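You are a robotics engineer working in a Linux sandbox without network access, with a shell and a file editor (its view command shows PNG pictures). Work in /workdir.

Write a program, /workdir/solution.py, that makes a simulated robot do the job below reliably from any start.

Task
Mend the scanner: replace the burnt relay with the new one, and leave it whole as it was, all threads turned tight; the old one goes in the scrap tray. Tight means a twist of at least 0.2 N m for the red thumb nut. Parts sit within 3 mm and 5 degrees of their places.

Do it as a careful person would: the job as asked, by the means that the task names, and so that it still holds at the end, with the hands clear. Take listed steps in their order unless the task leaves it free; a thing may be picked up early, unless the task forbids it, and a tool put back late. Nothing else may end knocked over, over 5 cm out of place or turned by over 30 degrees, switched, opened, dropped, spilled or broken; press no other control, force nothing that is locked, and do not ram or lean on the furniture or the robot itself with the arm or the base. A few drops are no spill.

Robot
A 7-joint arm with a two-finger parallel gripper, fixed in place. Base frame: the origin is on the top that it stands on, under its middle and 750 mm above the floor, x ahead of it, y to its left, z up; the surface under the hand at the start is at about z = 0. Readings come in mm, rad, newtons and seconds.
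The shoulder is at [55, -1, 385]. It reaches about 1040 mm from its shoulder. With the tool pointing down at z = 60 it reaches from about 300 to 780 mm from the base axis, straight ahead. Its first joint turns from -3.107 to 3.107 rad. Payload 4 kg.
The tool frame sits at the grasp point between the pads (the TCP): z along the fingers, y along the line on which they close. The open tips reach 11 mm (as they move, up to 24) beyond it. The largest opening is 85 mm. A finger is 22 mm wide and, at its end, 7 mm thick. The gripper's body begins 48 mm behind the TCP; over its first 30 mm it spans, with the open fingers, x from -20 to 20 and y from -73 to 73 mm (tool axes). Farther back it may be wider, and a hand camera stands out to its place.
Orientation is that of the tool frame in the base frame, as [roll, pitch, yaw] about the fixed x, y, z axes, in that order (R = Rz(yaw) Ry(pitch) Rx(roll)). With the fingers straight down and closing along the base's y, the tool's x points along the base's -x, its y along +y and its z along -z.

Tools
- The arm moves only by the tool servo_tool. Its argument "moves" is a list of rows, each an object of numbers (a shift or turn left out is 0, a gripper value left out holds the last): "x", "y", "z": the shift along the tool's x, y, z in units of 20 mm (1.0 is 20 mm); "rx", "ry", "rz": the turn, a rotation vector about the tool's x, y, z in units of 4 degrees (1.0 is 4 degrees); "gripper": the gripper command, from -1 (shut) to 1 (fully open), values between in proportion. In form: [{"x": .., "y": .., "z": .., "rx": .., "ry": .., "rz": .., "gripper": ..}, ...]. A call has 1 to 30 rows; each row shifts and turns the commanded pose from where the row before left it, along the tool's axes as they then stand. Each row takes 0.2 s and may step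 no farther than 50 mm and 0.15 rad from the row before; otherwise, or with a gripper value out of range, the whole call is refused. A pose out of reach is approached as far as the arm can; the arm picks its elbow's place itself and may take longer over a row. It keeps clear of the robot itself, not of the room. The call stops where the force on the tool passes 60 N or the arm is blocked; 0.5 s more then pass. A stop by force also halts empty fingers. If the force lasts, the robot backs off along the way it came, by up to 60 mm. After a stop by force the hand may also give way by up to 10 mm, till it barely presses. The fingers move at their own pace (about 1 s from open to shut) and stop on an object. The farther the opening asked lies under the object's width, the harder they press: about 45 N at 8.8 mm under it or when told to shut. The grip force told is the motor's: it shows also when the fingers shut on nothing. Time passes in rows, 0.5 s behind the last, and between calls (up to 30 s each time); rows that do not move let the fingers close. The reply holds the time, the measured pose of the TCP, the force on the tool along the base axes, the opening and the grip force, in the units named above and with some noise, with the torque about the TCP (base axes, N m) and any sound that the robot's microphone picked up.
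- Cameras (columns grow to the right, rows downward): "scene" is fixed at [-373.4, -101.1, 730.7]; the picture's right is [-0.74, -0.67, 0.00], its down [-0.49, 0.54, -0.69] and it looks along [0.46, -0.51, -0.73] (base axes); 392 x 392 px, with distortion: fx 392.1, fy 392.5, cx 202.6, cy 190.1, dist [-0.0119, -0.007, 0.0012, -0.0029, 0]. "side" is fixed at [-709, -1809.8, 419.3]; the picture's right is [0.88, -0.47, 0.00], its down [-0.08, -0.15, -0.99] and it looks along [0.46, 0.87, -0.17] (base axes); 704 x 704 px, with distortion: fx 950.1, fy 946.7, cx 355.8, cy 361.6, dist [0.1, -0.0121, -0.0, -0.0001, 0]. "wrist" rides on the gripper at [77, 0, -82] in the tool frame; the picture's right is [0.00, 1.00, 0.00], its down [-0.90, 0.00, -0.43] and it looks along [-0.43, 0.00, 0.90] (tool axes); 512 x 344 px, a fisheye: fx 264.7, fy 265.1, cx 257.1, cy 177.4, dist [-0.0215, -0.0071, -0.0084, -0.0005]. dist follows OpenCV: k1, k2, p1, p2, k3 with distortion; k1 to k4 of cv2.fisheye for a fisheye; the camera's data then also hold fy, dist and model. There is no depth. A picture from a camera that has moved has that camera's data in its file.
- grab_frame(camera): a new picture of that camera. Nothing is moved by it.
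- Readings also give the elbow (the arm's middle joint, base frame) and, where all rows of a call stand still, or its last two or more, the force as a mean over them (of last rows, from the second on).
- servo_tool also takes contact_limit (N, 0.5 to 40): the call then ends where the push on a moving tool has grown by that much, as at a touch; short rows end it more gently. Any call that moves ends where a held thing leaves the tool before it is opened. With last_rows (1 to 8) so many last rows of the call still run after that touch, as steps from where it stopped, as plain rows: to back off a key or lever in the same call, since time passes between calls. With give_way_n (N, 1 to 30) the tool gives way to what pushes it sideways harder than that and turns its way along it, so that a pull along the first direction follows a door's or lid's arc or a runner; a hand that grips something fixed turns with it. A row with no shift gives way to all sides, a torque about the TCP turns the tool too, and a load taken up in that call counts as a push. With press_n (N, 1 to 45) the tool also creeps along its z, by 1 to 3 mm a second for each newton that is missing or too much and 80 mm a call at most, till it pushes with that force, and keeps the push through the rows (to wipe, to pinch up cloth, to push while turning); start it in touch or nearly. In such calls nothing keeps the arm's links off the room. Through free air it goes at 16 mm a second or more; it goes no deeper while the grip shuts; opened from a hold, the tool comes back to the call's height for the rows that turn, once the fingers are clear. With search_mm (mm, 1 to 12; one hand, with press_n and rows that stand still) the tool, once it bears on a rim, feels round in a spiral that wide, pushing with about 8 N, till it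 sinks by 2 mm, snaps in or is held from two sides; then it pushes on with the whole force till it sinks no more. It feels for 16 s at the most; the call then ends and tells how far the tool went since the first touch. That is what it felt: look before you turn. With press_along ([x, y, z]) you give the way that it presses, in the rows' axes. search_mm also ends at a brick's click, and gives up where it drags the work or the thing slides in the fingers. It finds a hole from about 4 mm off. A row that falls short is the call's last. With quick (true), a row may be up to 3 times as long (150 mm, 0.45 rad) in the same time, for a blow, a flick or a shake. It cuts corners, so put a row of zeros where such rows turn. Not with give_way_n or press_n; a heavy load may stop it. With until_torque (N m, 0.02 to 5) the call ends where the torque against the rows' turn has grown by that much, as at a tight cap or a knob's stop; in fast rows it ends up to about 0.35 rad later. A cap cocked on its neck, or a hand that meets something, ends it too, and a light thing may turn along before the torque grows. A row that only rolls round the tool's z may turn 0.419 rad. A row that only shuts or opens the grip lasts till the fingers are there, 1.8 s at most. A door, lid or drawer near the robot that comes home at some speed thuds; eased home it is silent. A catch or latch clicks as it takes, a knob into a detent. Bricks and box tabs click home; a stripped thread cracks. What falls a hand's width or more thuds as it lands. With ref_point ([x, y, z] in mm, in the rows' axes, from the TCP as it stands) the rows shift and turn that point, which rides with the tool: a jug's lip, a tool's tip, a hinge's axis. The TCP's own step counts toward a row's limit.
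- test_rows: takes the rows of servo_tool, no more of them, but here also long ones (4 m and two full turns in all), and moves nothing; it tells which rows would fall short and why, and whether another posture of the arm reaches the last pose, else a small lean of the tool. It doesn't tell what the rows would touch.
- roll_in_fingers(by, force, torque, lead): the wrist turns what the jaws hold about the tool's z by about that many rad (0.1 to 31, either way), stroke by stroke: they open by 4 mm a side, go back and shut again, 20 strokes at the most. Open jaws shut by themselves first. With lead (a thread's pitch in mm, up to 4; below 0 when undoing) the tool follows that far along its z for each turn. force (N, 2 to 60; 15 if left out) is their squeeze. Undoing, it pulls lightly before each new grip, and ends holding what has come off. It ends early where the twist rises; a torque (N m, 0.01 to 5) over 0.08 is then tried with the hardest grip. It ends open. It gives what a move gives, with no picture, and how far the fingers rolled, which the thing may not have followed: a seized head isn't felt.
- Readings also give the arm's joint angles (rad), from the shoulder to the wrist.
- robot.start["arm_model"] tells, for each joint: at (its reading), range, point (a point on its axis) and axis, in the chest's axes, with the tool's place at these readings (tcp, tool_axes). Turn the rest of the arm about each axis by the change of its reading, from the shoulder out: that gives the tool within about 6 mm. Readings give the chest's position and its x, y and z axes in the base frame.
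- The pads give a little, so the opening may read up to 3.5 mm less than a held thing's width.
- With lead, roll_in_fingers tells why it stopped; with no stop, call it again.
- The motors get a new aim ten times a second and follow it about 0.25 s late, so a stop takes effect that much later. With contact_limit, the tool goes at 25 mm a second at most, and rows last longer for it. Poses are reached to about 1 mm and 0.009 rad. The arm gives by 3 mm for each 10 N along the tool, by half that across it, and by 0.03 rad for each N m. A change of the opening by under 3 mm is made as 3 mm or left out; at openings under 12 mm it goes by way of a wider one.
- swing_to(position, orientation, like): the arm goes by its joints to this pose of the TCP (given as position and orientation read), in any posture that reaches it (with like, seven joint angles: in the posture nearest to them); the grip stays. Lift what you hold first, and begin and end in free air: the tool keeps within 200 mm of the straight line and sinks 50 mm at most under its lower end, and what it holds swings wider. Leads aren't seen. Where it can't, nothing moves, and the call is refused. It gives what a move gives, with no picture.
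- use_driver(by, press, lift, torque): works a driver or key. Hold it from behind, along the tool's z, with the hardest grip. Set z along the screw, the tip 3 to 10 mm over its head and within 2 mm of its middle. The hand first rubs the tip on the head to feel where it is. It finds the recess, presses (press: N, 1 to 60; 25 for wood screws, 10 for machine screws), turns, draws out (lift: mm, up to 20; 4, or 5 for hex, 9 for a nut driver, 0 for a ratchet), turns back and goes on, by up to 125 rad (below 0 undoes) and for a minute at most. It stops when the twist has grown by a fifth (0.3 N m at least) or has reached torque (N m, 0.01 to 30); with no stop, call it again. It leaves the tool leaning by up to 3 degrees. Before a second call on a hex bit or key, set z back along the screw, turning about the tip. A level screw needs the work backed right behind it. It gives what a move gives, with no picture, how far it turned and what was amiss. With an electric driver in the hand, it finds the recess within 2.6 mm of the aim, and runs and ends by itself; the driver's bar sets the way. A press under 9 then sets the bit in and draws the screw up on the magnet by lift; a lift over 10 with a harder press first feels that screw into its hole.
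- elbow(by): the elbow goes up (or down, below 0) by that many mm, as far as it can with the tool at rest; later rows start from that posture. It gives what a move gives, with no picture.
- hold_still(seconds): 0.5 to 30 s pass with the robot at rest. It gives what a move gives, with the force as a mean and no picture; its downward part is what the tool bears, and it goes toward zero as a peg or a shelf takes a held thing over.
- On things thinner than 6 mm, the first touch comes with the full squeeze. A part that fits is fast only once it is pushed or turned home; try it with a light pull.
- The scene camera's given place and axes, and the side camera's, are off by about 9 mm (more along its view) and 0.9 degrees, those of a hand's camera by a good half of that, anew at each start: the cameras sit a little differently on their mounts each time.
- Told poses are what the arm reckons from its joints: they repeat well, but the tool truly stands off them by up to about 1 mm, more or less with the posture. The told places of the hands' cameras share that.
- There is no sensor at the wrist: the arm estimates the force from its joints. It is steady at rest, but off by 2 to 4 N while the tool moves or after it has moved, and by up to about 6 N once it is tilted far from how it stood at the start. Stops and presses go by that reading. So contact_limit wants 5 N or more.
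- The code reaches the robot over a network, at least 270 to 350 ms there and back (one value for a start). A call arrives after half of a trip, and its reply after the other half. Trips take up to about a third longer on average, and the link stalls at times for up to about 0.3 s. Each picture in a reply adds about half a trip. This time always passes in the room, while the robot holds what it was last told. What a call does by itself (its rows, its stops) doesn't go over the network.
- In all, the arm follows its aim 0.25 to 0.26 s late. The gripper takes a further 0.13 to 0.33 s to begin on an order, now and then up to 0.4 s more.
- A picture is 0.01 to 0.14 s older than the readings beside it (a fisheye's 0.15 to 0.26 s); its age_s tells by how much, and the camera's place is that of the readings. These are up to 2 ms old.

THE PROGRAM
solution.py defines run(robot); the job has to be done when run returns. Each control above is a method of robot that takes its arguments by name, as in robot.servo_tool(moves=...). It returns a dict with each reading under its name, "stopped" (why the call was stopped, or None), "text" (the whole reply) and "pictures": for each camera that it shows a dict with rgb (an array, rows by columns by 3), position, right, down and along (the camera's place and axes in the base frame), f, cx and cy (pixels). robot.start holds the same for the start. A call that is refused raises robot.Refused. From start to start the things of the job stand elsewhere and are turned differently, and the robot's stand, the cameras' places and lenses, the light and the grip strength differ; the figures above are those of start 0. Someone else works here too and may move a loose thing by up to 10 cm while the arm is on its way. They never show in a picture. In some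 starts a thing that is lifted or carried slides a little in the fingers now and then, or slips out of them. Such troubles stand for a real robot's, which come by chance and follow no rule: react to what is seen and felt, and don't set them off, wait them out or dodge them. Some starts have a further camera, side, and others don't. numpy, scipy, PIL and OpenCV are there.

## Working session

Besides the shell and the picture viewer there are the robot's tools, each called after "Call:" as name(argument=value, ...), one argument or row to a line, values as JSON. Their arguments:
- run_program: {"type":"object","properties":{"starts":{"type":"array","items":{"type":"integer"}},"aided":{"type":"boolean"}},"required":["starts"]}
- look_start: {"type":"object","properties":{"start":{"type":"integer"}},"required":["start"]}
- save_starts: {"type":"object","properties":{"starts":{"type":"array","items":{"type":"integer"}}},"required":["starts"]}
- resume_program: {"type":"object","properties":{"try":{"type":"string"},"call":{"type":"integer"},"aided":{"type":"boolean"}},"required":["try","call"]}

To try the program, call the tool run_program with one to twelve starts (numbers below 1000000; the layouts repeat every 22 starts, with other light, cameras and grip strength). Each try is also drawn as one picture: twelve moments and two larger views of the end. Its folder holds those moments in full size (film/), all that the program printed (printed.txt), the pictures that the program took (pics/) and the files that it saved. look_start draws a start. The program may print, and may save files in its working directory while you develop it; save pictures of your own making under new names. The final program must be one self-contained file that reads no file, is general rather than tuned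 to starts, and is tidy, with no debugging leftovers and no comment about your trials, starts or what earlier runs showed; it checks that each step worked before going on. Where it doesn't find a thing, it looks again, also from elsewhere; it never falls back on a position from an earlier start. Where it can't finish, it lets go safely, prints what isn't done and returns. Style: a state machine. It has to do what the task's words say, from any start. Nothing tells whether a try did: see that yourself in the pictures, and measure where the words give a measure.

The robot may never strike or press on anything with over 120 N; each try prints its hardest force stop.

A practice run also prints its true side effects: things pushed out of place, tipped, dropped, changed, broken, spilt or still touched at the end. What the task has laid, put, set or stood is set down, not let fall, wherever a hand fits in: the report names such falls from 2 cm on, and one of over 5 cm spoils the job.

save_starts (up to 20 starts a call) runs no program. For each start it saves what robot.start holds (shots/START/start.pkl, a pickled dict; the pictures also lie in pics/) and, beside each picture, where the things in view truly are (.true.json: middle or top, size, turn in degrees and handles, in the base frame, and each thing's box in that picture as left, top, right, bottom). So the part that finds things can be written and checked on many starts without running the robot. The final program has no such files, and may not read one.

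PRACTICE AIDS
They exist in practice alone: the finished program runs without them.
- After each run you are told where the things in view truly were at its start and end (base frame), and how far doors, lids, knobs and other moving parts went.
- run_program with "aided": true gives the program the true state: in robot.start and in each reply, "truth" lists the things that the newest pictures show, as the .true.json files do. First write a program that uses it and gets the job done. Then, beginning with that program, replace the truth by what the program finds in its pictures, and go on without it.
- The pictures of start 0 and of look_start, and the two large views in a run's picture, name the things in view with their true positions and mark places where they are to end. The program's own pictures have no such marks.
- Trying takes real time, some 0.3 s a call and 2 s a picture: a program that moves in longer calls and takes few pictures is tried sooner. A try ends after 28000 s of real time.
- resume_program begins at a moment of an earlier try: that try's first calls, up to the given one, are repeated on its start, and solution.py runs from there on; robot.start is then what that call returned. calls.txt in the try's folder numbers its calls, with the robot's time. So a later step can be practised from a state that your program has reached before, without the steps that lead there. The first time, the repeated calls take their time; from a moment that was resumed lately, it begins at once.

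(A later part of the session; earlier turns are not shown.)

Call:
run_program(
  starts=[223,221,441,309,485,324,501,502,503,504],
)

```text
start 223: the program ran to its end; ended at 1278 s after 518 calls; force stops 0; side effects: none; picture: runs/050_start223/film.png
truly, at the start (base frame, mm): relay scanner middle [339.0, -141.0, 54.0], turned 9.0 degrees; orange hold-down bar middle [340.0, -141.0, 63.0], turned 9.0 degrees; driver board middle [340.0, -141.0, 81.0], turned 9.0 degrees; shield plate middle [340.0, -141.0, 101.0], turned 9.0 degrees; blue relay middle [286.0, -150.0, 39.0], turned 9.0 degrees; blue relay middle [322.0, -144.0, 39.0], turned 9.0 degrees; new relay middle [627.0, -268.0, 13.0], turned -34.0 degrees; blue relay middle [393.0, -133.0, 39.0], turned 9.0 degrees; red thumb nut middle [253.0, -155.0, 103.0], turned 9.0 degrees; red thumb nut middle [426.0, -127.0, 103.0], turned 9.0 degrees; burnt relay middle [357.0, -138.0, 39.0], turned 9.0 degrees; scrap tray top [609.0, -68.0, 4.0], turned -111.0 degrees; relay holder middle [605.0, -236.0, 8.0], turned -34.0 degrees
truly, at the end (base frame, mm): relay scanner middle [339.0, -141.0, 54.0], turned 9.0 degrees; orange hold-down bar middle [339.0, -142.0, 63.0], turned 9.0 degrees; driver board middle [340.0, -141.0, 81.0], turned 9.0 degrees; shield plate middle [339.0, -141.0, 101.0], turned 9.0 degrees; blue relay middle [286.0, -150.0, 39.0], turned 9.0 degrees; blue relay middle [322.0, -144.0, 39.0], turned 9.0 degrees; new relay middle [357.0, -139.0, 39.0], turned 9.0 degrees; blue relay middle [393.0, -133.0, 39.0], turned 9.0 degrees; red thumb nut middle [253.0, -155.0, 103.0], turned -8.0 degrees; red thumb nut middle [426.0, -127.0, 103.0], turned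 58.0 degrees; burnt relay middle [609.0, -68.0, 20.0], turned -7.0 degrees; scrap tray top [609.0, -68.0, 4.0], turned -111.0 degrees; scanner leaflet middle [440.0, 128.0, 133.0], turned 0.0 degrees; scrap tray middle [609.0, -68.0, 15.0], turned -111.0 degrees; relay holder middle [605.0, -236.0, 8.0], turned -34.0 degrees
Done: the new relay is in, the scanner is closed and the burnt relay is in the scrap tray.

start 221: the program ran to its end; ended at 44 s after 37 calls; force stops 0; side effects: none; picture: runs/050_start221/film.png
truly, at the start (base frame, mm): relay scanner middle [70.0, 316.0, 54.0], turned 29.0 degrees; orange hold-down bar middle [70.0, 316.0, 63.0], turned 29.0 degrees; driver board middle [70.0, 316.0, 81.0], turned 29.0 degrees; shield plate middle [70.0, 316.0, 101.0], turned 29.0 degrees; blue relay middle [22.0, 290.0, 39.0], turned 29.0 degrees; blue relay middle [54.0, 307.0, 39.0], turned 29.0 degrees; new relay middle [228.0, 758.0, 8.0], turned -151.0 degrees; blue relay middle [117.0, 342.0, 39.0], turned 29.0 degrees; red thumb nut middle [-8.0, 274.0, 103.0], turned 29.0 degrees; red thumb nut middle [147.0, 358.0, 103.0], turned 29.0 degrees; burnt relay middle [85.0, 325.0, 39.0], turned 29.0 degrees; scrap tray top [2.0, 546.0, 4.0], turned -75.0 degrees; scanner leaflet middle [-181.0, 563.0, 133.0], turned 90.0 degrees; scrap tray middle [2.0, 546.0, 15.0], turned -75.0 degrees
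truly, at the end (base frame, mm): relay scanner middle [70.0, 316.0, 54.0], turned 29.0 degrees; orange hold-down bar middle [70.0, 316.0, 63.0], turned 29.0 degrees; driver board middle [70.0, 316.0, 81.0], turned 29.0 degrees; shield plate middle [70.0, 316.0, 101.0], turned 29.0 degrees; blue relay middle [22.0, 290.0, 39.0], turned 29.0 degrees; blue relay middle [54.0, 307.0, 39.0], turned 29.0 degrees; new relay middle [228.0, 758.0, 8.0], turned -151.0 degrees; blue relay middle [117.0, 342.0, 39.0], turned 29.0 degrees; red thumb nut middle [-8.0, 274.0, 103.0], turned 29.0 degrees; red thumb nut middle [147.0, 358.0, 103.0], turned 29.0 degrees; burnt relay middle [85.0, 325.0, 39.0], turned 29.0 degrees; scrap tray top [2.0, 546.0, 4.0], turned -75.0 degrees; scanner leaflet middle [-181.0, 563.0, 133.0], turned 90.0 degrees
come_round_mast: the arm is still behind the mast
come_round_mast: the arm is still behind the mast
come_round_mast: the arm is still behind the mast
come_round_mast: the arm is still behind the mast
come_round_mast: the arm is still behind the mast
come_round_mast: the arm is still behind the mast
Not finished: the new relay is not in the scanner; the burnt relay is not in the scrap tray.

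start 441: the program ran to its end; ended at 1371 s after 536 calls; force stops 0; side effects: none; picture: runs/050_start441/film.png
truly, at the start (base frame, mm): relay scanner middle [70.0, 316.0, 54.0], turned 29.0 degrees; orange hold-down bar middle [70.0, 316.0, 63.0], turned 29.0 degrees; driver board middle [70.0, 316.0, 81.0], turned 29.0 degrees; shield plate middle [70.0, 316.0, 101.0], turned 29.0 degrees; blue relay middle [22.0, 290.0, 39.0], turned 29.0 degrees; blue relay middle [54.0, 307.0, 39.0], turned 29.0 degrees; new relay middle [228.0, 759.0, 8.0], turned -151.0 degrees; blue relay middle [117.0, 342.0, 39.0], turned 29.0 degrees; red thumb nut middle [-8.0, 274.0, 103.0], turned 29.0 degrees; red thumb nut middle [147.0, 358.0, 103.0], turned 29.0 degrees; burnt relay middle [85.0, 325.0, 39.0], turned 29.0 degrees; scrap tray top [2.0, 546.0, 4.0], turned -75.0 degrees; scanner leaflet middle [-181.0, 563.0, 133.0], turned 90.0 degrees
truly, at the end (base frame, mm): relay scanner middle [70.0, 316.0, 54.0], turned 29.0 degrees; orange hold-down bar middle [69.0, 316.0, 63.0], turned 29.0 degrees; driver board middle [70.0, 316.0, 81.0], turned 29.0 degrees; shield plate middle [70.0, 316.0, 101.0], turned 29.0 degrees; blue relay middle [23.0, 290.0, 39.0], turned 29.0 degrees; blue relay middle [54.0, 307.0, 39.0], turned 29.0 degrees; new relay middle [86.0, 325.0, 39.0], turned -151.0 degrees; blue relay middle [117.0, 342.0, 39.0], turned 29.0 degrees; red thumb nut middle [-7.0, 274.0, 103.0], turned -119.0 degrees; red thumb nut middle [147.0, 358.0, 103.0], turned 55.0 degrees; burnt relay middle [2.0, 547.0, 20.0], turned 96.0 degrees; scrap tray top [2.0, 546.0, 4.0], turned -75.0 degrees; scrap tray middle [2.0,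 546.0, 15.0], turned -75.0 degrees; relay holder middle [150.0, 564.0, 8.0], turned 72.0 degrees; scanner leaflet middle [-181.0, 563.0, 133.0], turned 90.0 degrees
park: no clear way
park: no clear way
park: no clear way
Done: the new relay is in, the scanner is closed and the burnt relay is in the scrap tray.

start 309: the program ran to its end; ended at 1542 s after 571 calls; force stops 0; side effects: none; picture: runs/050_start309/film.png
truly, at the start (base frame, mm): relay scanner middle [70.0, 316.0, 54.0], turned 29.0 degrees; orange hold-down bar middle [70.0, 316.0, 63.0], turned 29.0 degrees; driver board middle [70.0, 316.0, 81.0], turned 29.0 degrees; shield plate middle [70.0, 316.0, 101.0], turned 29.0 degrees; blue relay middle [22.0, 290.0, 39.0], turned 29.0 degrees; blue relay middle [54.0, 307.0, 39.0], turned 29.0 degrees; new relay middle [228.0, 759.0, 8.0], turned -151.0 degrees; blue relay middle [117.0, 342.0, 39.0], turned 29.0 degrees; red thumb nut middle [-8.0, 274.0, 103.0], turned 29.0 degrees; red thumb nut middle [147.0, 358.0, 103.0], turned 29.0 degrees; burnt relay middle [85.0, 325.0, 39.0], turned 29.0 degrees; scrap tray top [2.0, 546.0, 4.0], turned -75.0 degrees; scanner leaflet middle [-181.0, 563.0, 133.0], turned 90.0 degrees
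truly, at the end (base frame, mm): relay scanner middle [70.0, 316.0, 54.0], turned 29.0 degrees; orange hold-down bar middle [70.0, 316.0, 63.0], turned 29.0 degrees; driver board middle [70.0, 316.0, 81.0], turned 29.0 degrees; shield plate middle [70.0, 316.0, 101.0], turned 29.0 degrees; blue relay middle [22.0, 290.0, 39.0], turned 29.0 degrees; blue relay middle [54.0, 307.0, 39.0], turned 29.0 degrees; new relay middle [85.0, 324.0, 39.0], turned -151.0 degrees; blue relay middle [117.0, 342.0, 39.0], turned 29.0 degrees; red thumb nut middle [-8.0, 273.0, 103.0], turned -137.0 degrees; red thumb nut middle [147.0, 358.0, 103.0], turned 59.0 degrees; burnt relay middle [2.0, 547.0, 20.0], turned 96.0 degrees; scrap tray top [2.0, 546.0, 4.0], turned -75.0 degrees; scrap tray middle [2.0, 546.0, 15.0], turned -75.0 degrees; relay holder middle [150.0, 564.0, 8.0], turned 72.0 degrees; scanner leaflet middle [-181.0, 563.0, 133.0], turned 90.0 degrees
set_right: the new relay is no longer where it was
set_right: the new relay is no longer where it was
fetch: the new relay is no longer where it was
Done: the new relay is in, the scanner is closed and the burnt relay is in the scrap tray.

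start 485: the program ran to its end; ended at 467 s after 167 calls; force stops 0; side effects: none; picture: runs/050_start485/film.png
truly, at the start (base frame, mm): relay scanner middle [70.0, 316.0, 54.0], turned 29.0 degrees; orange hold-down bar middle [70.0, 316.0, 63.0], turned 29.0 degrees; driver board middle [70.0, 316.0, 81.0], turned 29.0 degrees; shield plate middle [70.0, 316.0, 101.0], turned 29.0 degrees; blue relay middle [22.0, 290.0, 39.0], turned 29.0 degrees; blue relay middle [54.0, 307.0, 39.0], turned 29.0 degrees; new relay middle [228.0, 758.0, 8.0], turned -151.0 degrees; blue relay middle [117.0, 342.0, 39.0], turned 29.0 degrees; red thumb nut middle [-8.0, 274.0, 103.0], turned 29.0 degrees; red thumb nut middle [147.0, 358.0, 103.0], turned 29.0 degrees; burnt relay middle [85.0, 325.0, 39.0], turned 29.0 degrees; scrap tray top [2.0, 546.0, 4.0], turned -75.0 degrees; scanner leaflet middle [-181.0, 563.0, 133.0], turned 90.0 degrees; scrap tray middle [2.0, 546.0, 15.0], turned -75.0 degrees
truly, at the end (base frame, mm): relay scanner middle [70.0, 316.0, 54.0], turned 29.0 degrees; orange hold-down bar middle [70.0, 316.0, 63.0], turned 29.0 degrees; driver board middle [70.0, 316.0, 81.0], turned 29.0 degrees; shield plate middle [70.0, 316.0, 101.0], turned 29.0 degrees; blue relay middle [22.0, 290.0, 39.0], turned 29.0 degrees; blue relay middle [54.0, 307.0, 39.0], turned 29.0 degrees; new relay middle [175.0, 485.0, 16.0], turned 120.0 degrees; blue relay middle [117.0, 342.0, 39.0], turned 29.0 degrees; red thumb nut middle [-8.0, 274.0, 104.0], turned 67.0 degrees; red thumb nut middle [147.0, 358.0, 103.0], turned 29.0 degrees; burnt relay middle [85.0, 325.0, 39.0], turned 29.0 degrees; scrap tray top [2.0, 546.0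, 4.0], turned -75.0 degrees; scrap tray middle [2.0, 546.0, 15.0], turned -75.0 degrees; scanner leaflet middle [-181.0, 563.0, 133.0], turned 90.0 degrees; relay holder middle [150.0, 564.0, 8.0], turned 72.0 degrees
unscrew: the arm was stopped: stopped in row 4: the arm was blocked (arm near the robot's body); the commanded pose is now the measured one
unscrew: the arm was stopped: stopped in row 3: the arm was blocked (arm near the robot's body); the commanded pose is now the measured one
unscrew: the arm was stopped: stopped in row 4: the arm was blocked (arm near the robot's body); the commanded pose is now the measured one
unscrew: the arm was stopped: stopped in row 3: the arm was blocked (arm near the robot's body); the commanded pose is now the measured one
unscrew: the arm was stopped: stopped in row 2: the arm was blocked (arm near the robot's body); the commanded pose is now the measured one
unscrew: the arm was stopped: stopped in row 3: the arm was blocked (arm near the robot's body); the commanded pose is now the measured one
Not finished: the new relay is not in the scanner; the first thumb nut is not tight; the burnt relay is not in the scrap tray.

start 324: the program ran to its end; ended at 1508 s after 571 calls; force stops 0; side effects: none; picture: runs/050_start324/film.png
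truly, at the start (base frame, mm): relay scanner middle [153.0, 362.0, 54.0], turned 93.0 degrees; orange hold-down bar middle [153.0, 362.0, 63.0], turned 93.0 degrees; driver board middle [153.0, 362.0, 81.0], turned 93.0 degrees; shield plate middle [153.0, 362.0, 101.0], turned 93.0 degrees; blue relay middle [155.0, 308.0, 39.0], turned 93.0 degrees; blue relay middle [154.0, 344.0, 39.0], turned 93.0 degrees; new relay middle [164.0, 701.0, 10.0], turned -70.0 degrees; blue relay middle [150.0, 416.0, 39.0], turned 93.0 degrees; red thumb nut middle [157.0, 274.0, 103.0], turned 93.0 degrees; red thumb nut middle [148.0, 450.0, 103.0], turned 93.0 degrees; burnt relay middle [152.0, 380.0, 39.0], turned 93.0 degrees; scrap tray top [81.0, 575.0, 4.0], turned -104.0 degrees; scanner leaflet middle [-134.0, 485.0, 133.0], turned 90.0 degrees; scrap tray middle [81.0, 575.0, 15.0], turned -104.0 degrees
truly, at the end (base frame, mm): relay scanner middle [152.0, 362.0, 54.0], turned 93.0 degrees; orange hold-down bar middle [152.0, 361.0, 63.0], turned 93.0 degrees; driver board middle [153.0, 362.0, 81.0], turned 93.0 degrees; shield plate middle [152.0, 362.0, 101.0], turned 93.0 degrees; blue relay middle [155.0, 308.0, 39.0], turned 93.0 degrees; blue relay middle [153.0, 344.0, 39.0], turned 93.0 degrees; new relay middle [151.0, 380.0, 39.0], turned 93.0 degrees; blue relay middle [149.0, 416.0, 39.0], turned 93.0 degrees; red thumb nut middle [157.0, 274.0, 103.0], turned 109.0 degrees; red thumb nut middle [148.0, 450.0, 103.0], turned 153.0 degrees; burnt relay middle [81.0, 576.0, 20.0], turned 88.0 degrees; scrap tray top [81.0, 575.0, 4.0], turned -104.0 degrees; scrap tray middle [81.0, 575.0, 15.0], turned -104.0 degrees; scanner leaflet middle [-134.0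, 485.0, 133.0], turned 90.0 degrees
fetch: the new relay is no longer where it was
Done: the new relay is in, the scanner is closed and the burnt relay is in the scrap tray.

start 501: the program ran to its end; ended at 1213 s after 475 calls; force stops 0; side effects: none; picture: runs/050_start501/film.png
truly, at the start (base frame, mm): relay scanner middle [31.0, -379.0, 54.0], turned -104.0 degrees; orange hold-down bar middle [31.0, -379.0, 63.0], turned -104.0 degrees; driver board middle [31.0, -379.0, 81.0], turned -104.0 degrees; shield plate middle [31.0, -379.0, 101.0], turned -104.0 degrees; blue relay middle [44.0, -326.0, 39.0], turned -104.0 degrees; blue relay middle [35.0, -361.0, 39.0], turned -104.0 degrees; new relay middle [156.0, -440.0, 8.0], turned -124.0 degrees; blue relay middle [18.0, -431.0, 39.0], turned -104.0 degrees; red thumb nut middle [52.0, -293.0, 103.0], turned -104.0 degrees; red thumb nut middle [10.0, -464.0, 103.0], turned -104.0 degrees; burnt relay middle [27.0, -396.0, 39.0], turned -104.0 degrees; scrap tray top [100.0, -663.0, 4.0], turned 11.0 degrees; scanner leaflet middle [324.0, -488.0, 133.0], turned -90.0 degrees; scrap tray middle [100.0, -663.0, 15.0], turned 11.0 degrees; relay holder middle [-60.0, -589.0, 8.0], turned -105.0 degrees
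truly, at the end (base frame, mm): relay scanner middle [31.0, -379.0, 54.0], turned -104.0 degrees; orange hold-down bar middle [32.0, -379.0, 63.0], turned -104.0 degrees; driver board middle [31.0, -379.0, 81.0], turned -104.0 degrees; shield plate middle [31.0, -378.0, 101.0], turned -104.0 degrees; blue relay middle [44.0, -326.0, 39.0], turned -104.0 degrees; blue relay middle [35.0, -361.0, 39.0], turned -104.0 degrees; new relay middle [27.0, -396.0, 39.0], turned -103.0 degrees; blue relay middle [18.0, -431.0, 39.0], turned -104.0 degrees; red thumb nut middle [52.0, -293.0, 103.0], turned 110.0 degrees; red thumb nut middle [10.0, -464.0, 103.0], turned -108.0 degrees; burnt relay middle [100.0, -664.0, 20.0], turned -86.0 degrees; scrap tray top [100.0, -663.0, 4.0], turned 11.0 degrees; relay holder middle [-60.0, -589.0, 8.0], turned -105.0 degrees; scanner leaflet middle [324.0, -488.0, 133.0], turned -90.0 degrees; scrap tray middle [100.0, -663.0, 15.0], turned 11.0 degrees
Done: the new relay is in, the scanner is closed and the burnt relay is in the scrap tray.

start 502: the program ran to its end; ended at 1391 s after 538 calls; force stops 0; side effects: none; picture: runs/050_start502/film.png
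truly, at the start (base frame, mm): relay scanner middle [322.0, 273.0, 54.0], turned 35.0 degrees; orange hold-down bar middle [322.0, 273.0, 63.0], turned 35.0 degrees; driver board middle [322.0, 273.0, 81.0], turned 35.0 degrees; shield plate middle [322.0, 273.0, 101.0], turned 35.0 degrees; blue relay middle [278.0, 242.0, 39.0], turned 35.0 degrees; blue relay middle [307.0, 263.0, 39.0], turned 35.0 degrees; new relay middle [487.0, 429.0, 8.0], turned -131.0 degrees; blue relay middle [366.0, 305.0, 39.0], turned 35.0 degrees; red thumb nut middle [250.0, 223.0, 103.0], turned 35.0 degrees; red thumb nut middle [394.0, 324.0, 103.0], turned 35.0 degrees; burnt relay middle [337.0, 284.0, 39.0], turned 35.0 degrees; scrap tray top [442.0, 563.0, 4.0], turned 39.0 degrees; scanner leaflet middle [138.0, 430.0, 133.0], turned 43.0 degrees; relay holder middle [600.0, 420.0, 8.0], turned 34.0 degrees; scrap tray middle [442.0, 563.0, 15.0], turned 39.0 degrees
truly, at the end (base frame, mm): relay scanner middle [322.0, 273.0, 54.0], turned 35.0 degrees; orange hold-down bar middle [323.0, 274.0, 63.0], turned 36.0 degrees; driver board middle [322.0, 273.0, 81.0], turned 35.0 degrees; shield plate middle [322.0, 273.0, 101.0], turned 35.0 degrees; blue relay middle [278.0, 242.0, 39.0], turned 35.0 degrees; blue relay middle [307.0, 263.0, 39.0], turned 35.0 degrees; new relay middle [337.0, 284.0, 39.0], turned 35.0 degrees; blue relay middle [366.0, 305.0, 39.0], turned 35.0 degrees; red thumb nut middle [250.0, 223.0, 103.0], turned 72.0 degrees; red thumb nut middle [394.0, 324.0, 103.0], turned 63.0 degrees; burnt relay middle [442.0, 563.0, 20.0], turned 56.0 degrees; scrap tray top [442.0, 563.0, 4.0], turned 39.0 degrees; scanner leaflet middle [138.0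, 430.0, 133.0], turned 43.0 degrees; scrap tray middle [442.0, 563.0, 15.0], turned 39.0 degrees; relay holder middle [600.0, 420.0, 8.0], turned 34.0 degrees
lay_down: the new relay slipped out of the fingers
Done: the new relay is in, the scanner is closed and the burnt relay is in the scrap tray.

start 503: the program ran to its end; ended at 1161 s after 479 calls; force stops 0; side effects: none; picture: runs/050_start503/film.png
truly, at the start (base frame, mm): relay scanner middle [411.0, -110.0, 54.0], turned -8.0 degrees; orange hold-down bar middle [411.0, -110.0, 63.0], turned -8.0 degrees; driver board middle [411.0, -110.0, 81.0], turned -8.0 degrees; shield plate middle [411.0, -110.0, 101.0], turned -8.0 degrees; blue relay middle [357.0, -103.0, 39.0], turned -8.0 degrees; blue relay middle [393.0, -108.0, 39.0], turned -8.0 degrees; new relay middle [571.0, -275.0, 8.0], turned 45.0 degrees; blue relay middle [464.0, -118.0, 39.0], turned -8.0 degrees; red thumb nut middle [324.0, -98.0, 103.0], turned -8.0 degrees; red thumb nut middle [498.0, -123.0, 103.0], turned -8.0 degrees; burnt relay middle [429.0, -113.0, 39.0], turned -8.0 degrees; scrap tray top [648.0, -87.0, 4.0], turned -3.0 degrees; scrap tray middle [648.0, -87.0, 15.0], turned -3.0 degrees; relay holder middle [764.0, -178.0, 8.0], turned 11.0 degrees; scanner leaflet middle [526.0, 109.0, 133.0], turned -2.0 degrees
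truly, at the end (base frame, mm): relay scanner middle [411.0, -110.0, 54.0], turned -8.0 degrees; orange hold-down bar middle [411.0, -111.0, 63.0], turned -8.0 degrees; driver board middle [411.0, -111.0, 81.0], turned -8.0 degrees; shield plate middle [412.0, -111.0, 101.0], turned -8.0 degrees; blue relay middle [357.0, -103.0, 39.0], turned -8.0 degrees; blue relay middle [393.0, -108.0, 39.0], turned -8.0 degrees; new relay middle [429.0, -113.0, 39.0], turned -8.0 degrees; blue relay middle [464.0, -118.0, 39.0], turned -8.0 degrees; red thumb nut middle [324.0, -98.0, 103.0], turned -19.0 degrees; red thumb nut middle [498.0, -123.0, 103.0], turned -81.0 degrees; burnt relay middle [648.0, -87.0, 20.0], turned -8.0 degrees; scrap tray top [648.0, -87.0, 4.0], turned -3.0 degrees; scanner leaflet middle [526.0, 109.0, 133.0], turned -2.0 degrees; scrap tray middle [648.0, -87.0, 15.0], turned -3.0 degrees; relay holder middle [764.0, -178.0, 8.0], turned 11.0 degrees
Done: the new relay is in, the scanner is closed and the burnt relay is in the scrap tray.

start 504: the program ran to its end; ended at 1456 s after 543 calls; force stops 0; side effects: none; picture: runs/050_start504/film.png
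truly, at the start (base frame, mm): relay scanner middle [432.0, -18.0, 54.0], turned 30.0 degrees; orange hold-down bar middle [432.0, -18.0, 63.0], turned 30.0 degrees; driver board middle [432.0, -18.0, 81.0], turned 30.0 degrees; shield plate middle [432.0, -18.0, 101.0], turned 30.0 degrees; blue relay middle [385.0, -44.0, 39.0], turned 30.0 degrees; blue relay middle [416.0, -26.0, 39.0], turned 30.0 degrees; new relay middle [797.0, 22.0, 8.0], turned -153.0 degrees; blue relay middle [479.0, 9.0, 39.0], turned 30.0 degrees; red thumb nut middle [355.0, -61.0, 103.0], turned 30.0 degrees; red thumb nut middle [508.0, 26.0, 103.0], turned 30.0 degrees; burnt relay middle [447.0, -9.0, 39.0], turned 30.0 degrees; scrap tray top [704.0, 14.0, 4.0], turned 179.0 degrees
truly, at the end (base frame, mm): relay scanner middle [432.0, -18.0, 54.0], turned 30.0 degrees; orange hold-down bar middle [431.0, -18.0, 63.0], turned 29.0 degrees; driver board middle [432.0, -18.0, 81.0], turned 30.0 degrees; shield plate middle [432.0, -17.0, 101.0], turned 30.0 degrees; blue relay middle [385.0, -44.0, 39.0], turned 30.0 degrees; blue relay middle [416.0, -26.0, 39.0], turned 30.0 degrees; new relay middle [447.0, -9.0, 39.0], turned 29.0 degrees; blue relay middle [479.0, 9.0, 39.0], turned 30.0 degrees; red thumb nut middle [355.0, -61.0, 103.0], turned -14.0 degrees; red thumb nut middle [508.0, 26.0, 103.0], turned 11.0 degrees; burnt relay middle [704.0, 14.0, 20.0], turned 1.0 degrees; scrap tray top [704.0, 14.0, 4.0], turned 179.0 degrees; scanner leaflet middle [428.0, 225.0, 133.0], turned 1.0 degrees; relay holder middle [671.0, -100.0, 8.0], turned -3.0 degrees; scrap tray middle [704.0, 14.0, 15.0], turned 179.0 degrees
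mount: the shield plate slipped out of the fingers
Done: the new relay is in, the scanner is closed and the burnt relay is in the scrap tray.
```

```bash
cd /workdir; cut -c1-300 runs/050_start221/log.txt | head -12; echo; cut -c1-300 runs/050_start441/log.txt | head -12; echo; grep -n -A48 "== unscrew" runs/050_start485/log.txt | cut -c1-260 | head -75
```

```text
  0  [-187.9  326.2  316.9] tw53 ln0.1 F[0.0, 0.0, 0.0] Tz0.0 op85.2 g0.1 q3=0.34 q6=1.06  
== come_round_mast None
  3 come_round_mast [-185.4  246.8  372.8] tw45 ln0.1 F[0.4, 1.5, -0.3] Tz0.01 op85.2 g0.0 q3=0.83 q6=1.19  out of reach, approached as far as the arm can: row 5 (row 5: the arm would meet the robot's body; short by 21.0 mm and 0.0 rad)
  4 come_round_mast [-185.3  247.2  372.6] tw45 ln0.2 F[0.4, 1.5, -0.3] Tz0.01 op85.2 g0.1 q3=0.83 q6=1.20  out of reach, approached as far as the arm can: row 1 (row 1: the arm would meet the robot's body; short by 24.0 mm and 0.035 rad)
  5 come_round_mast [-185.3  247.2  372.7] tw45 ln0.2 F[0.3, 1.5, -0.2] Tz0.03 op85.2 g0.0 q3=0.83 q6=1.20  out of reach, approached as far as the arm can: row 1 (row 1: the arm would meet the robot's body; short by 16.0 mm and 0.105 rad)
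  6 come_round_mast [-185.3  247.2  372.7] tw45 ln0.2 F[0.3, 1.6, -0.3] Tz0.01 op85.2 g0.1 q3=0.83 q6=1.20  out of reach, approached as far as the arm can: row 1 (row 1: the arm would meet the robot's body; short by 19.0 mm and 0.105 rad)
  7 come_round_mast [-185.3  247.2  372.7] tw45 ln0.2 F[0.4, 1.5, -0.3] Tz0.01 op85.2 g0.0 q3=0.83 q6=1.20  out of reach, approached as far as the arm can: row 1 (row 1: the arm would meet the robot's body; short by 23.0 mm and 0.105 rad)
  9 raise_elbow<come_round_mast [-185.3  247.2  372.7] tw45 ln0.2 F[0.3, 1.5, -0.3] Tz0.02 op85.2 g0.0 q3=0.83 q6=1.20  out of reach, approached as far as the arm can: row 1
!! come_round_mast: the arm is still behind the mast
== come_round_mast None
  10 come_round_mast [-185.7  245.9  373.7] tw44 ln0.2 F[0.3, 1.8, -1.5] Tz0.03 op85.2 g0.1 q3=0.82 q6=1.20  out of reach, approached as far as the arm can: row 1 (row 1: the arm would meet the robot's body; short by 22.0 mm and 0.0 rad)
  11 come_round_mast [-185.7  246.   373.6] tw44 ln0.2 F[0.4, 1.8, -1.4] Tz0.04 op85.2 g0.0 q3=0.82 q6=1.20  out of reach, approached as far as the arm can: row 1 (row 1: the arm would meet the robot's body; short by 23.0 mm and 0.035 rad)

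  0  [-201.8  317.8  397.4] tw51 ln0.3 F[0.0, 0.0, 0.0] Tz0.0 op85.2 g0.0 q3=0.33 q6=1.30  
== come_round_mast None
  3 come_round_mast [-181.    95.8  480.2] tw20 ln0.3 F[0.0, 2.6, -0.9] Tz-0.06 op85.2 g0.0 q3=-0.09 q6=1.53  
  5 come_round_mast [ 13.2  18.  500.1] tw-1 ln0.2 F[-0.5, 1.4, -0.1] Tz-0.34 op85.2 g0.1 q3=-0.04 q6=1.85  
  10 come_round_mast [ 91.   38.9 499.8] tw-1 ln0.2 F[-0.2, -0.7, 0.8] Tz-0.22 op85.2 g0.0 q3=0.13 q6=1.88  
  13 come_round_mast [227.4 199.7 480.9] tw0 ln0.4 F[0.0, 1.7, 1.0] Tz-0.19 op85.2 g0.1 q3=0.81 q6=1.56  
  16 come_round_mast [335.1 331.2 340.1] tw-0 ln0.2 F[-1.0, -0.4, -0.3] Tz-0.04 op85.2 g0.0 q3=0.97 q6=1.22  
  18 raise_elbow<come_round_mast [334.9 331.  340.5] tw-0 ln0.2 F[-0.8, 0.5, -0.2] Tz-0.1 op85.2 g0.0 q3=0.62 q6=1.17  out of reach, approached as far as the arm can: row 1
== find_scanner None
    locate shape find_scanner q0.57 at [ 83.46 295.57   0.     0.     0.    28.13]
  26 look_from<overview<find_scanner [105.  558.6 336.4] tw-0 ln15.2 F[-0.3, 1.2, -0.5] Tz0.01 op85.2 g0.1 q3=0.15 q6=0.90  
    pic 1 look_from<overview<find_scanner op85.2

130:== unscrew first thumb nut
131-  334 look_from<scanner_views<measure_scanner [ 69.5 314.9 171. ] tw-59 ln0.2 F[-0.5, 0.3, -1.0] Tz0.2 op42.9 g0.1 q3=-0.02 q6=0.45 eg305 
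132-    pic 29 look_from<scanner_views<measure_scanner op42.9
133-    fit shape measure_scanner<unscrew q0.87 d[-0.31  0.02  0.    0.    0.   -0.09] at [ 69.09 316.02   0.     0.     0.    28.73]
134-    can_follow stroke_range<unscrew True
135-  338 reach_for<unscrew [ -7.7 274.2 170.7] tw-20 ln0.3 F[-0.5, 0.6, -0.1] Tz0.08 op42.9 g0.0 q3=-0.26 q6=0.40 eg274 
136-    pic 30 make_sure_of<reach_for<unscrew op42.9
137-    fit shape make_sure_of<reach_for<unscrew q0.86 d[0.22 0.24 0.   0.   0.   0.1 ] at [ 69.16 316.33   0.     0.     0.    28.83]
138-  341 feel<lower<reach_for [ -7.8 273.4 124.5] tw-20 ln0.5 F[0.8, 0.6, 0.4] Tz0.24 op42.9 g0.1 q3=-0.20 q6=0.23 eg267 
139-  342 steer<reach_for<unscrew [ -8.5 274.1 121.7] tw-20 ln0.3 F[0.9, 0.4, -0.1] Tz0.33 op42.9 g0.0 q3=-0.16 q6=0.19 eg261 
140-  344 turn_back<unscrew [ -8.8 274.  120.2] tw-28 ln0.4 F[-0.4, -0.2, 0.7] Tz0.0 op39.6 g0.0 q3=-0.13 q6=0.18 eg258 stopped in row 3: the arm was blocked (arm near the robot's body); the commanded pose is now the measured one
141-  345 steer<turn_back<unscrew [ -8.8 273.7 119.9] tw-39 ln0.4 F[0.9, 0.9, 0.6] Tz0.19 op39.6 g0.1 q3=-0.10 q6=0.17 eg253 stopped in row 4: the arm was blocked (arm near the robot's body); the commanded pose is now the measured one
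142-!! unscrew: the arm was stopped: stopped in row 4: the arm was blocked (arm near the robot's body); the commanded pose is now the measured one
143-  348 feel<draw_up<back_off [ -8.7 273.8 151. ] tw-39 ln0.4 F[-0.8, 1.7, 0.9] Tz-0.03 op39.6 g0.1 q3=-0.30 q6=0.33 eg278 
144:== unscrew first thumb nut
145-  351 look_from<scanner_views<measure_scanner [ 69.2 315.9 168.8] tw-60 ln0.2 F[-1.3, 0.7, -1.3] Tz0.08 op39.6 g0.0 q3=-0.23 q6=0.45 eg332 
146-    pic 31 look_from<scanner_views<measure_scanner op39.6
147-    fit shape measure_scanner<unscrew q0.87 d[-0.04  0.31  0.    0.    0.    0.04] at [ 68.9  316.28   0.     0.     0.    28.78]
148-    can_follow stroke_range<unscrew True
149-  355 reach_for<unscrew [ -8.5 274.1 171.2] tw-20 ln0.2 F[0.6, 0.0, -0.7] Tz0.04 op39.6 g0.1 q3=-0.46 q6=0.44 eg293 
150-  356 raise_elbow<reach_for<unscrew [ -8.4 274.  171.4] tw-20 ln0.2 F[-0.1, -0.3, -0.6] Tz0.13 op39.6 g0.0 q3=-0.46 q6=0.44 eg293 out of reach, approached as far as the arm can: row 1
151-    pic 32 make_sure_of<reach_for<unscrew op39.6
152-    fit shape make_sure_of<reach_for<unscrew q0.86 d[ 0.43 -0.06  0.    0.    0.    0.08] at [ 69.31 316.43   0.     0.     0.    28.85]
153-  360 feel<lower<reach_for [ -8.4 273.7 125.3] tw-20 ln0.2 F[-0.7, 0.8, 0.1] Tz0.27 op39.6 g0.1 q3=-0.26 q6=0.24 eg271 
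154-  361 steer<reach_for<unscrew [ -8.2 274.1 120.8] tw-20 ln0.4 F[-0.9, 0.3, -0.6] Tz0.29 op39.6 g0.0 q3=-0.25 q6=0.23 eg273 
155-  362 turn_back<unscrew [ -8.1 274.7 120.8] tw-64 ln0.5 F[-0.8, 1.1, -0.6] Tz0.07 op39.6 g0.0 q3=-0.10 q6=0.18 eg257 stopped in row 4: the arm was blocked (arm near the robot's body); the commanded pose is now the measured one
156-  364 steer<turn_back<unscrew [ -8.3 274.5 120.5] tw-71 ln0.5 F[-0.2, 0.2, -1.3] Tz0.12 op39.6 g0.0 q3=-0.08 q6=0.18 eg254 stopped in row 3: the arm was blocked (arm near the robot's body); the commanded pose is now the measured one
157-!! unscrew: the arm was stopped: stopped in row 3: the arm was blocked (arm near the robot's body); the commanded pose is now the measured one
158-  366 feel<draw_up<back_off [ -8.4 274.5 150.3] tw-71 ln0.5 F[-1.7, 1.1, -0.5] Tz0.06 op39.6 g0.1 q3=-0.27 q6=0.32 eg277 
159:== unscrew first thumb nut
160-  369 look_from<scanner_views<measure_scanner [ 69.2 316.  169.2] tw-60 ln0.1 F[-1.1, 0.6, 0.6] Tz0.18 op39.6 g0.1 q3=-0.36 q6=0.47 eg344 
161-    pic 33 look_from<scanner_views<measure_scanner op39.6
162-    fit shape measure_scanner<unscrew q0.84 d[ 0.05 -0.39  0.    0.    0.   -0.01] at [ 69.14 315.95   0.     0.     0.    28.77]
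163-    can_follow stroke_range<unscrew True
164-  373 reach_for<unscrew [ -8.4 273.7 171.6] tw-20 ln0.1 F[1.1, 0.8, -0.4] Tz0.12 op39.6 g0.0 q3=-0.60 q6=0.47 eg307 
165-  375 raise_elbow<reach_for<unscrew [ -8.2 273.5 171.4] tw-20 ln0.0 F[0.5, -0.2, -1.0] Tz0.15 op39.6 g0.1 q3=-0.49 q6=0.44 eg297 out of reach, approached as far as the arm can: row 1
166-    pic 34 make_sure_of<reach_for<unscrew op39.6
167-    fit shape make_sure_of<reach_for<unscrew q0.86 d[-0.    0.41  0.    0.    0.    0.09] at [ 68.93 316.32   0.     0.     0.    28.87]
168-  378 feel<lower<reach_for [ -7.9 273.4 125. ] tw-20 ln0.1 F[-0.1, 0.1, -0.3] Tz0.31 op39.6 g0.0 q3=-0.28 q6=0.25 eg275 
169-  379 steer<reach_for<unscrew [ -8.1 273.5 120.9] tw-20 ln0.1 F[-1.0, 0.1, 0.9] Tz0.4 op39.6 g0.1 q3=-0.26 q6=0.23 eg273 
170-  381 turn_back<unscrew [ -8.5 274.1 121.1] tw-60 ln0.2 F[-1.0, 1.6, -0.6] Tz0.2 op39.6 g0.0 q3=-0.12 q6=0.19 eg258 stopped in row 4: the arm was blocked (arm near the robot's body); the commanded pose is now the measured one
171-  382 steer<turn_back<unscrew [ -8.6 274.1 120.7] tw-71 ln0.2 F[-0.2, 1.5, -0.3] Tz0.23 op39.6 g0.0 q3=-0.09 q6=0.18 eg254 stopped in row 4: the arm was blocked (arm near the robot's body); the commanded pose is now the measured one
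172-!! unscrew: the arm was stopped: stopped in row 4: the arm was blocked (arm near the robot's body); the commanded pose is now the measured one
173-  385 feel<draw_up<back_off [ -8.1 274.2 150.3] tw-71 ln0.2 F[-0.6, 1.0, -0.5] Tz0.18 op39.6 g0.0 q3=-0.29 q6=0.32 eg278 
174:== unscrew first thumb nut
175-  388 look_from<scanner_views<measure_scanner [ 69.3 316.4 169. ] tw-59 ln0.3 F[-1.3, -0.8, -1.2] Tz0.18 op39.6 g0.0 q3=-0.36 q6=0.47 eg345 
176-    pic 35 look_from<scanner_views<measure_scanner op39.6
177-    fit shape measure_scanner<unscrew q0.83 d[ 0.01 -0.1   0.    0.    0.   -0.05] at [ 69.2  315.87   0.     0.     0.    28.72]
178-    can_follow stroke_range<unscrew True
179-  392 reach_for<unscrew [ -8.2 273.2 171.3] tw-20 ln0.4 F[0.6, 1.1, -0.4] Tz0.28 op39.6 g0.0 q3=-0.60 q6=0.47 eg307 
180-  393 raise_elbow<reach_for<unscrew [ -8.2 273.3 171.2] tw-20 ln0.4 F[1.1, 0.9, -0.4] Tz0.18 op39.6 g0.1 q3=-0.47 q6=0.43 eg293 out of reach, approached as far as the arm can: row 1
181-    pic 36 make_sure_of<reach_for<unscrew op39.6
182-    fit shape make_sure_of<reach_for<unscrew q0.86 d[0.18 0.26 0.   0.   0.   0.16] at [ 69.22 316.19   0.     0.     0.    28.87]
183-  397 feel<lower<reach_for [ -8.3 273.  125.5] tw-20 ln0.2 F[-0.2, 1.1, 0.5] Tz0.2 op39.6 g0.1 q3=-0.27 q6=0.24 eg273 
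184-  398 steer<reach_for<unscrew [ -7.6 273.8 120.2] tw-20 ln0.3 F[-0.5, 0.8, -0.1] Tz0.28 op39.6 g0.1 q3=-0.26 q6=0.23 eg274 
185-  400 turn_back<unscrew [ -7.7 273.6 120.9] tw-70 ln0.6 F[-1.3, 0.4, 0.8] Tz0.24 op39.6 g0.1 q3=-0.10 q6=0.20 eg257 stopped in row 5: the arm was blocked (arm near the robot's body); the commanded pose is now the measured one
186-  401 steer<turn_back<unscrew [ -8.  273.7 120.8] tw-74 ln0.5 F[-1.3, 0.4, -0.6] Tz0.11 op39.6 g0.1 q3=-0.09 q6=0.19 eg255 stopped in row 3: the arm was blocked (arm near the robot's body); the commanded pose is now the measured one
187-!! unscrew: the arm was stopped: stopped in row 3: the arm was blocked (arm near the robot's body); the commanded pose is now the measured one
188-  404 feel<draw_up<back_off [ -8.  274.3 150.2] tw-74 ln0.5 F[-0.4, -0.1, -1.5] Tz0.07 op39.6 g0.0 q3=-0.27 q6=0.33 eg277 
189:== unscrew first thumb nut
190-  406 look_from<scanner_views<measure_scanner [ 70.2 315.2 169.5] tw-59 ln0.2 F[0.2, 0.8, -0.4] Tz0.24 op39.6 g0.1 q3=-0.33 q6=0.46 eg343 
191-    pic 37 look_from<scanner_views<measure_scanner op39.6
192-    fit shape measure_scanner<unscrew q0.86 d[0.14 0.27 0.   0.   0.   0.08] at [ 69.19 316.18   0.     0.     0.    28.8 ]
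193-    can_follow stroke_range<unscrew True
194-  410 reach_for<unscrew [ -8.7 274.1 170.6] tw-20 ln0.2 F[0.3, 0.4, -0.1] Tz0.08 op39.6 g0.1 q3=-0.58 q6=0.47 eg305 
195-  412 raise_elbow<reach_for<unscrew [ -8.6 274.2 170.8] tw-20 ln0.1 F[-0.2, 0.4, -0.4] Tz0.29 op39.6 g0.0 q3=-0.45 q6=0.43 eg292 out of reach, approached as far as the arm can: row 1
196-    pic 38 make_sure_of<reach_for<unscrew op39.6
197-    fit shape make_sure_of<reach_for<unscrew q0.86 d[-0.12  0.39  0.    0.    0.    0.06] at [ 68.89 316.46   0.     0.     0.    28.86]
198-  415 feel<lower<reach_for [ -7.5 273.8 125. ] tw-20 ln0.1 F[-1.0, -0.7, 0.2] Tz0.16 op39.6 g0.1 q3=-0.25 q6=0.24 eg272 
199-  416 steer<reach_for<unscrew [ -7.7 274.2 121.8] tw-20 ln0.1 F[-0.6, 0.7, 0.0] Tz0.19 op39.6 g0.1 q3=-0.23 q6=0.22 eg269 
200-  418 turn_back<unscrew [ -7.6 274.5 121.4] tw-90 ln0.1 F[0.2, 0.0, 0.3] Tz0.26 op39.6 g0.1 q3=-0.09 q6=0.18 eg254 
201-  419 steer<turn_back<unscrew [ -8.2 273.2 121. ] tw-90 ln0.1 F[0.0, 1.1, 0.2] Tz0.26 op39.6 g0.1 q3=-0.09 q6=0.18 eg253 
202-  422 stroke<unscrew [ -7.1 273.6 121.7] tw51 ln0.6 F[2.4, -1.5, -0.4] Tz0.27 op26.4 g37.9 q3=-0.90 q6=0.64 eg295 
203-  426 turn_back<unscrew [ -8.  273.3 121.3] tw-91 ln0.1 F[-0.2, 0.3, -1.4] Tz0.13 op40.0 g0.1 q3=-0.08 q6=0.18 eg252 
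204-  426 steer<turn_back<unscrew [ -8.5 273.6 121.4] tw-90 ln0.4 F[0.3, 0.2, -0.4] Tz0.1 op40.0 g0.2 q3=-0.08 q6=0.20 eg251 
```

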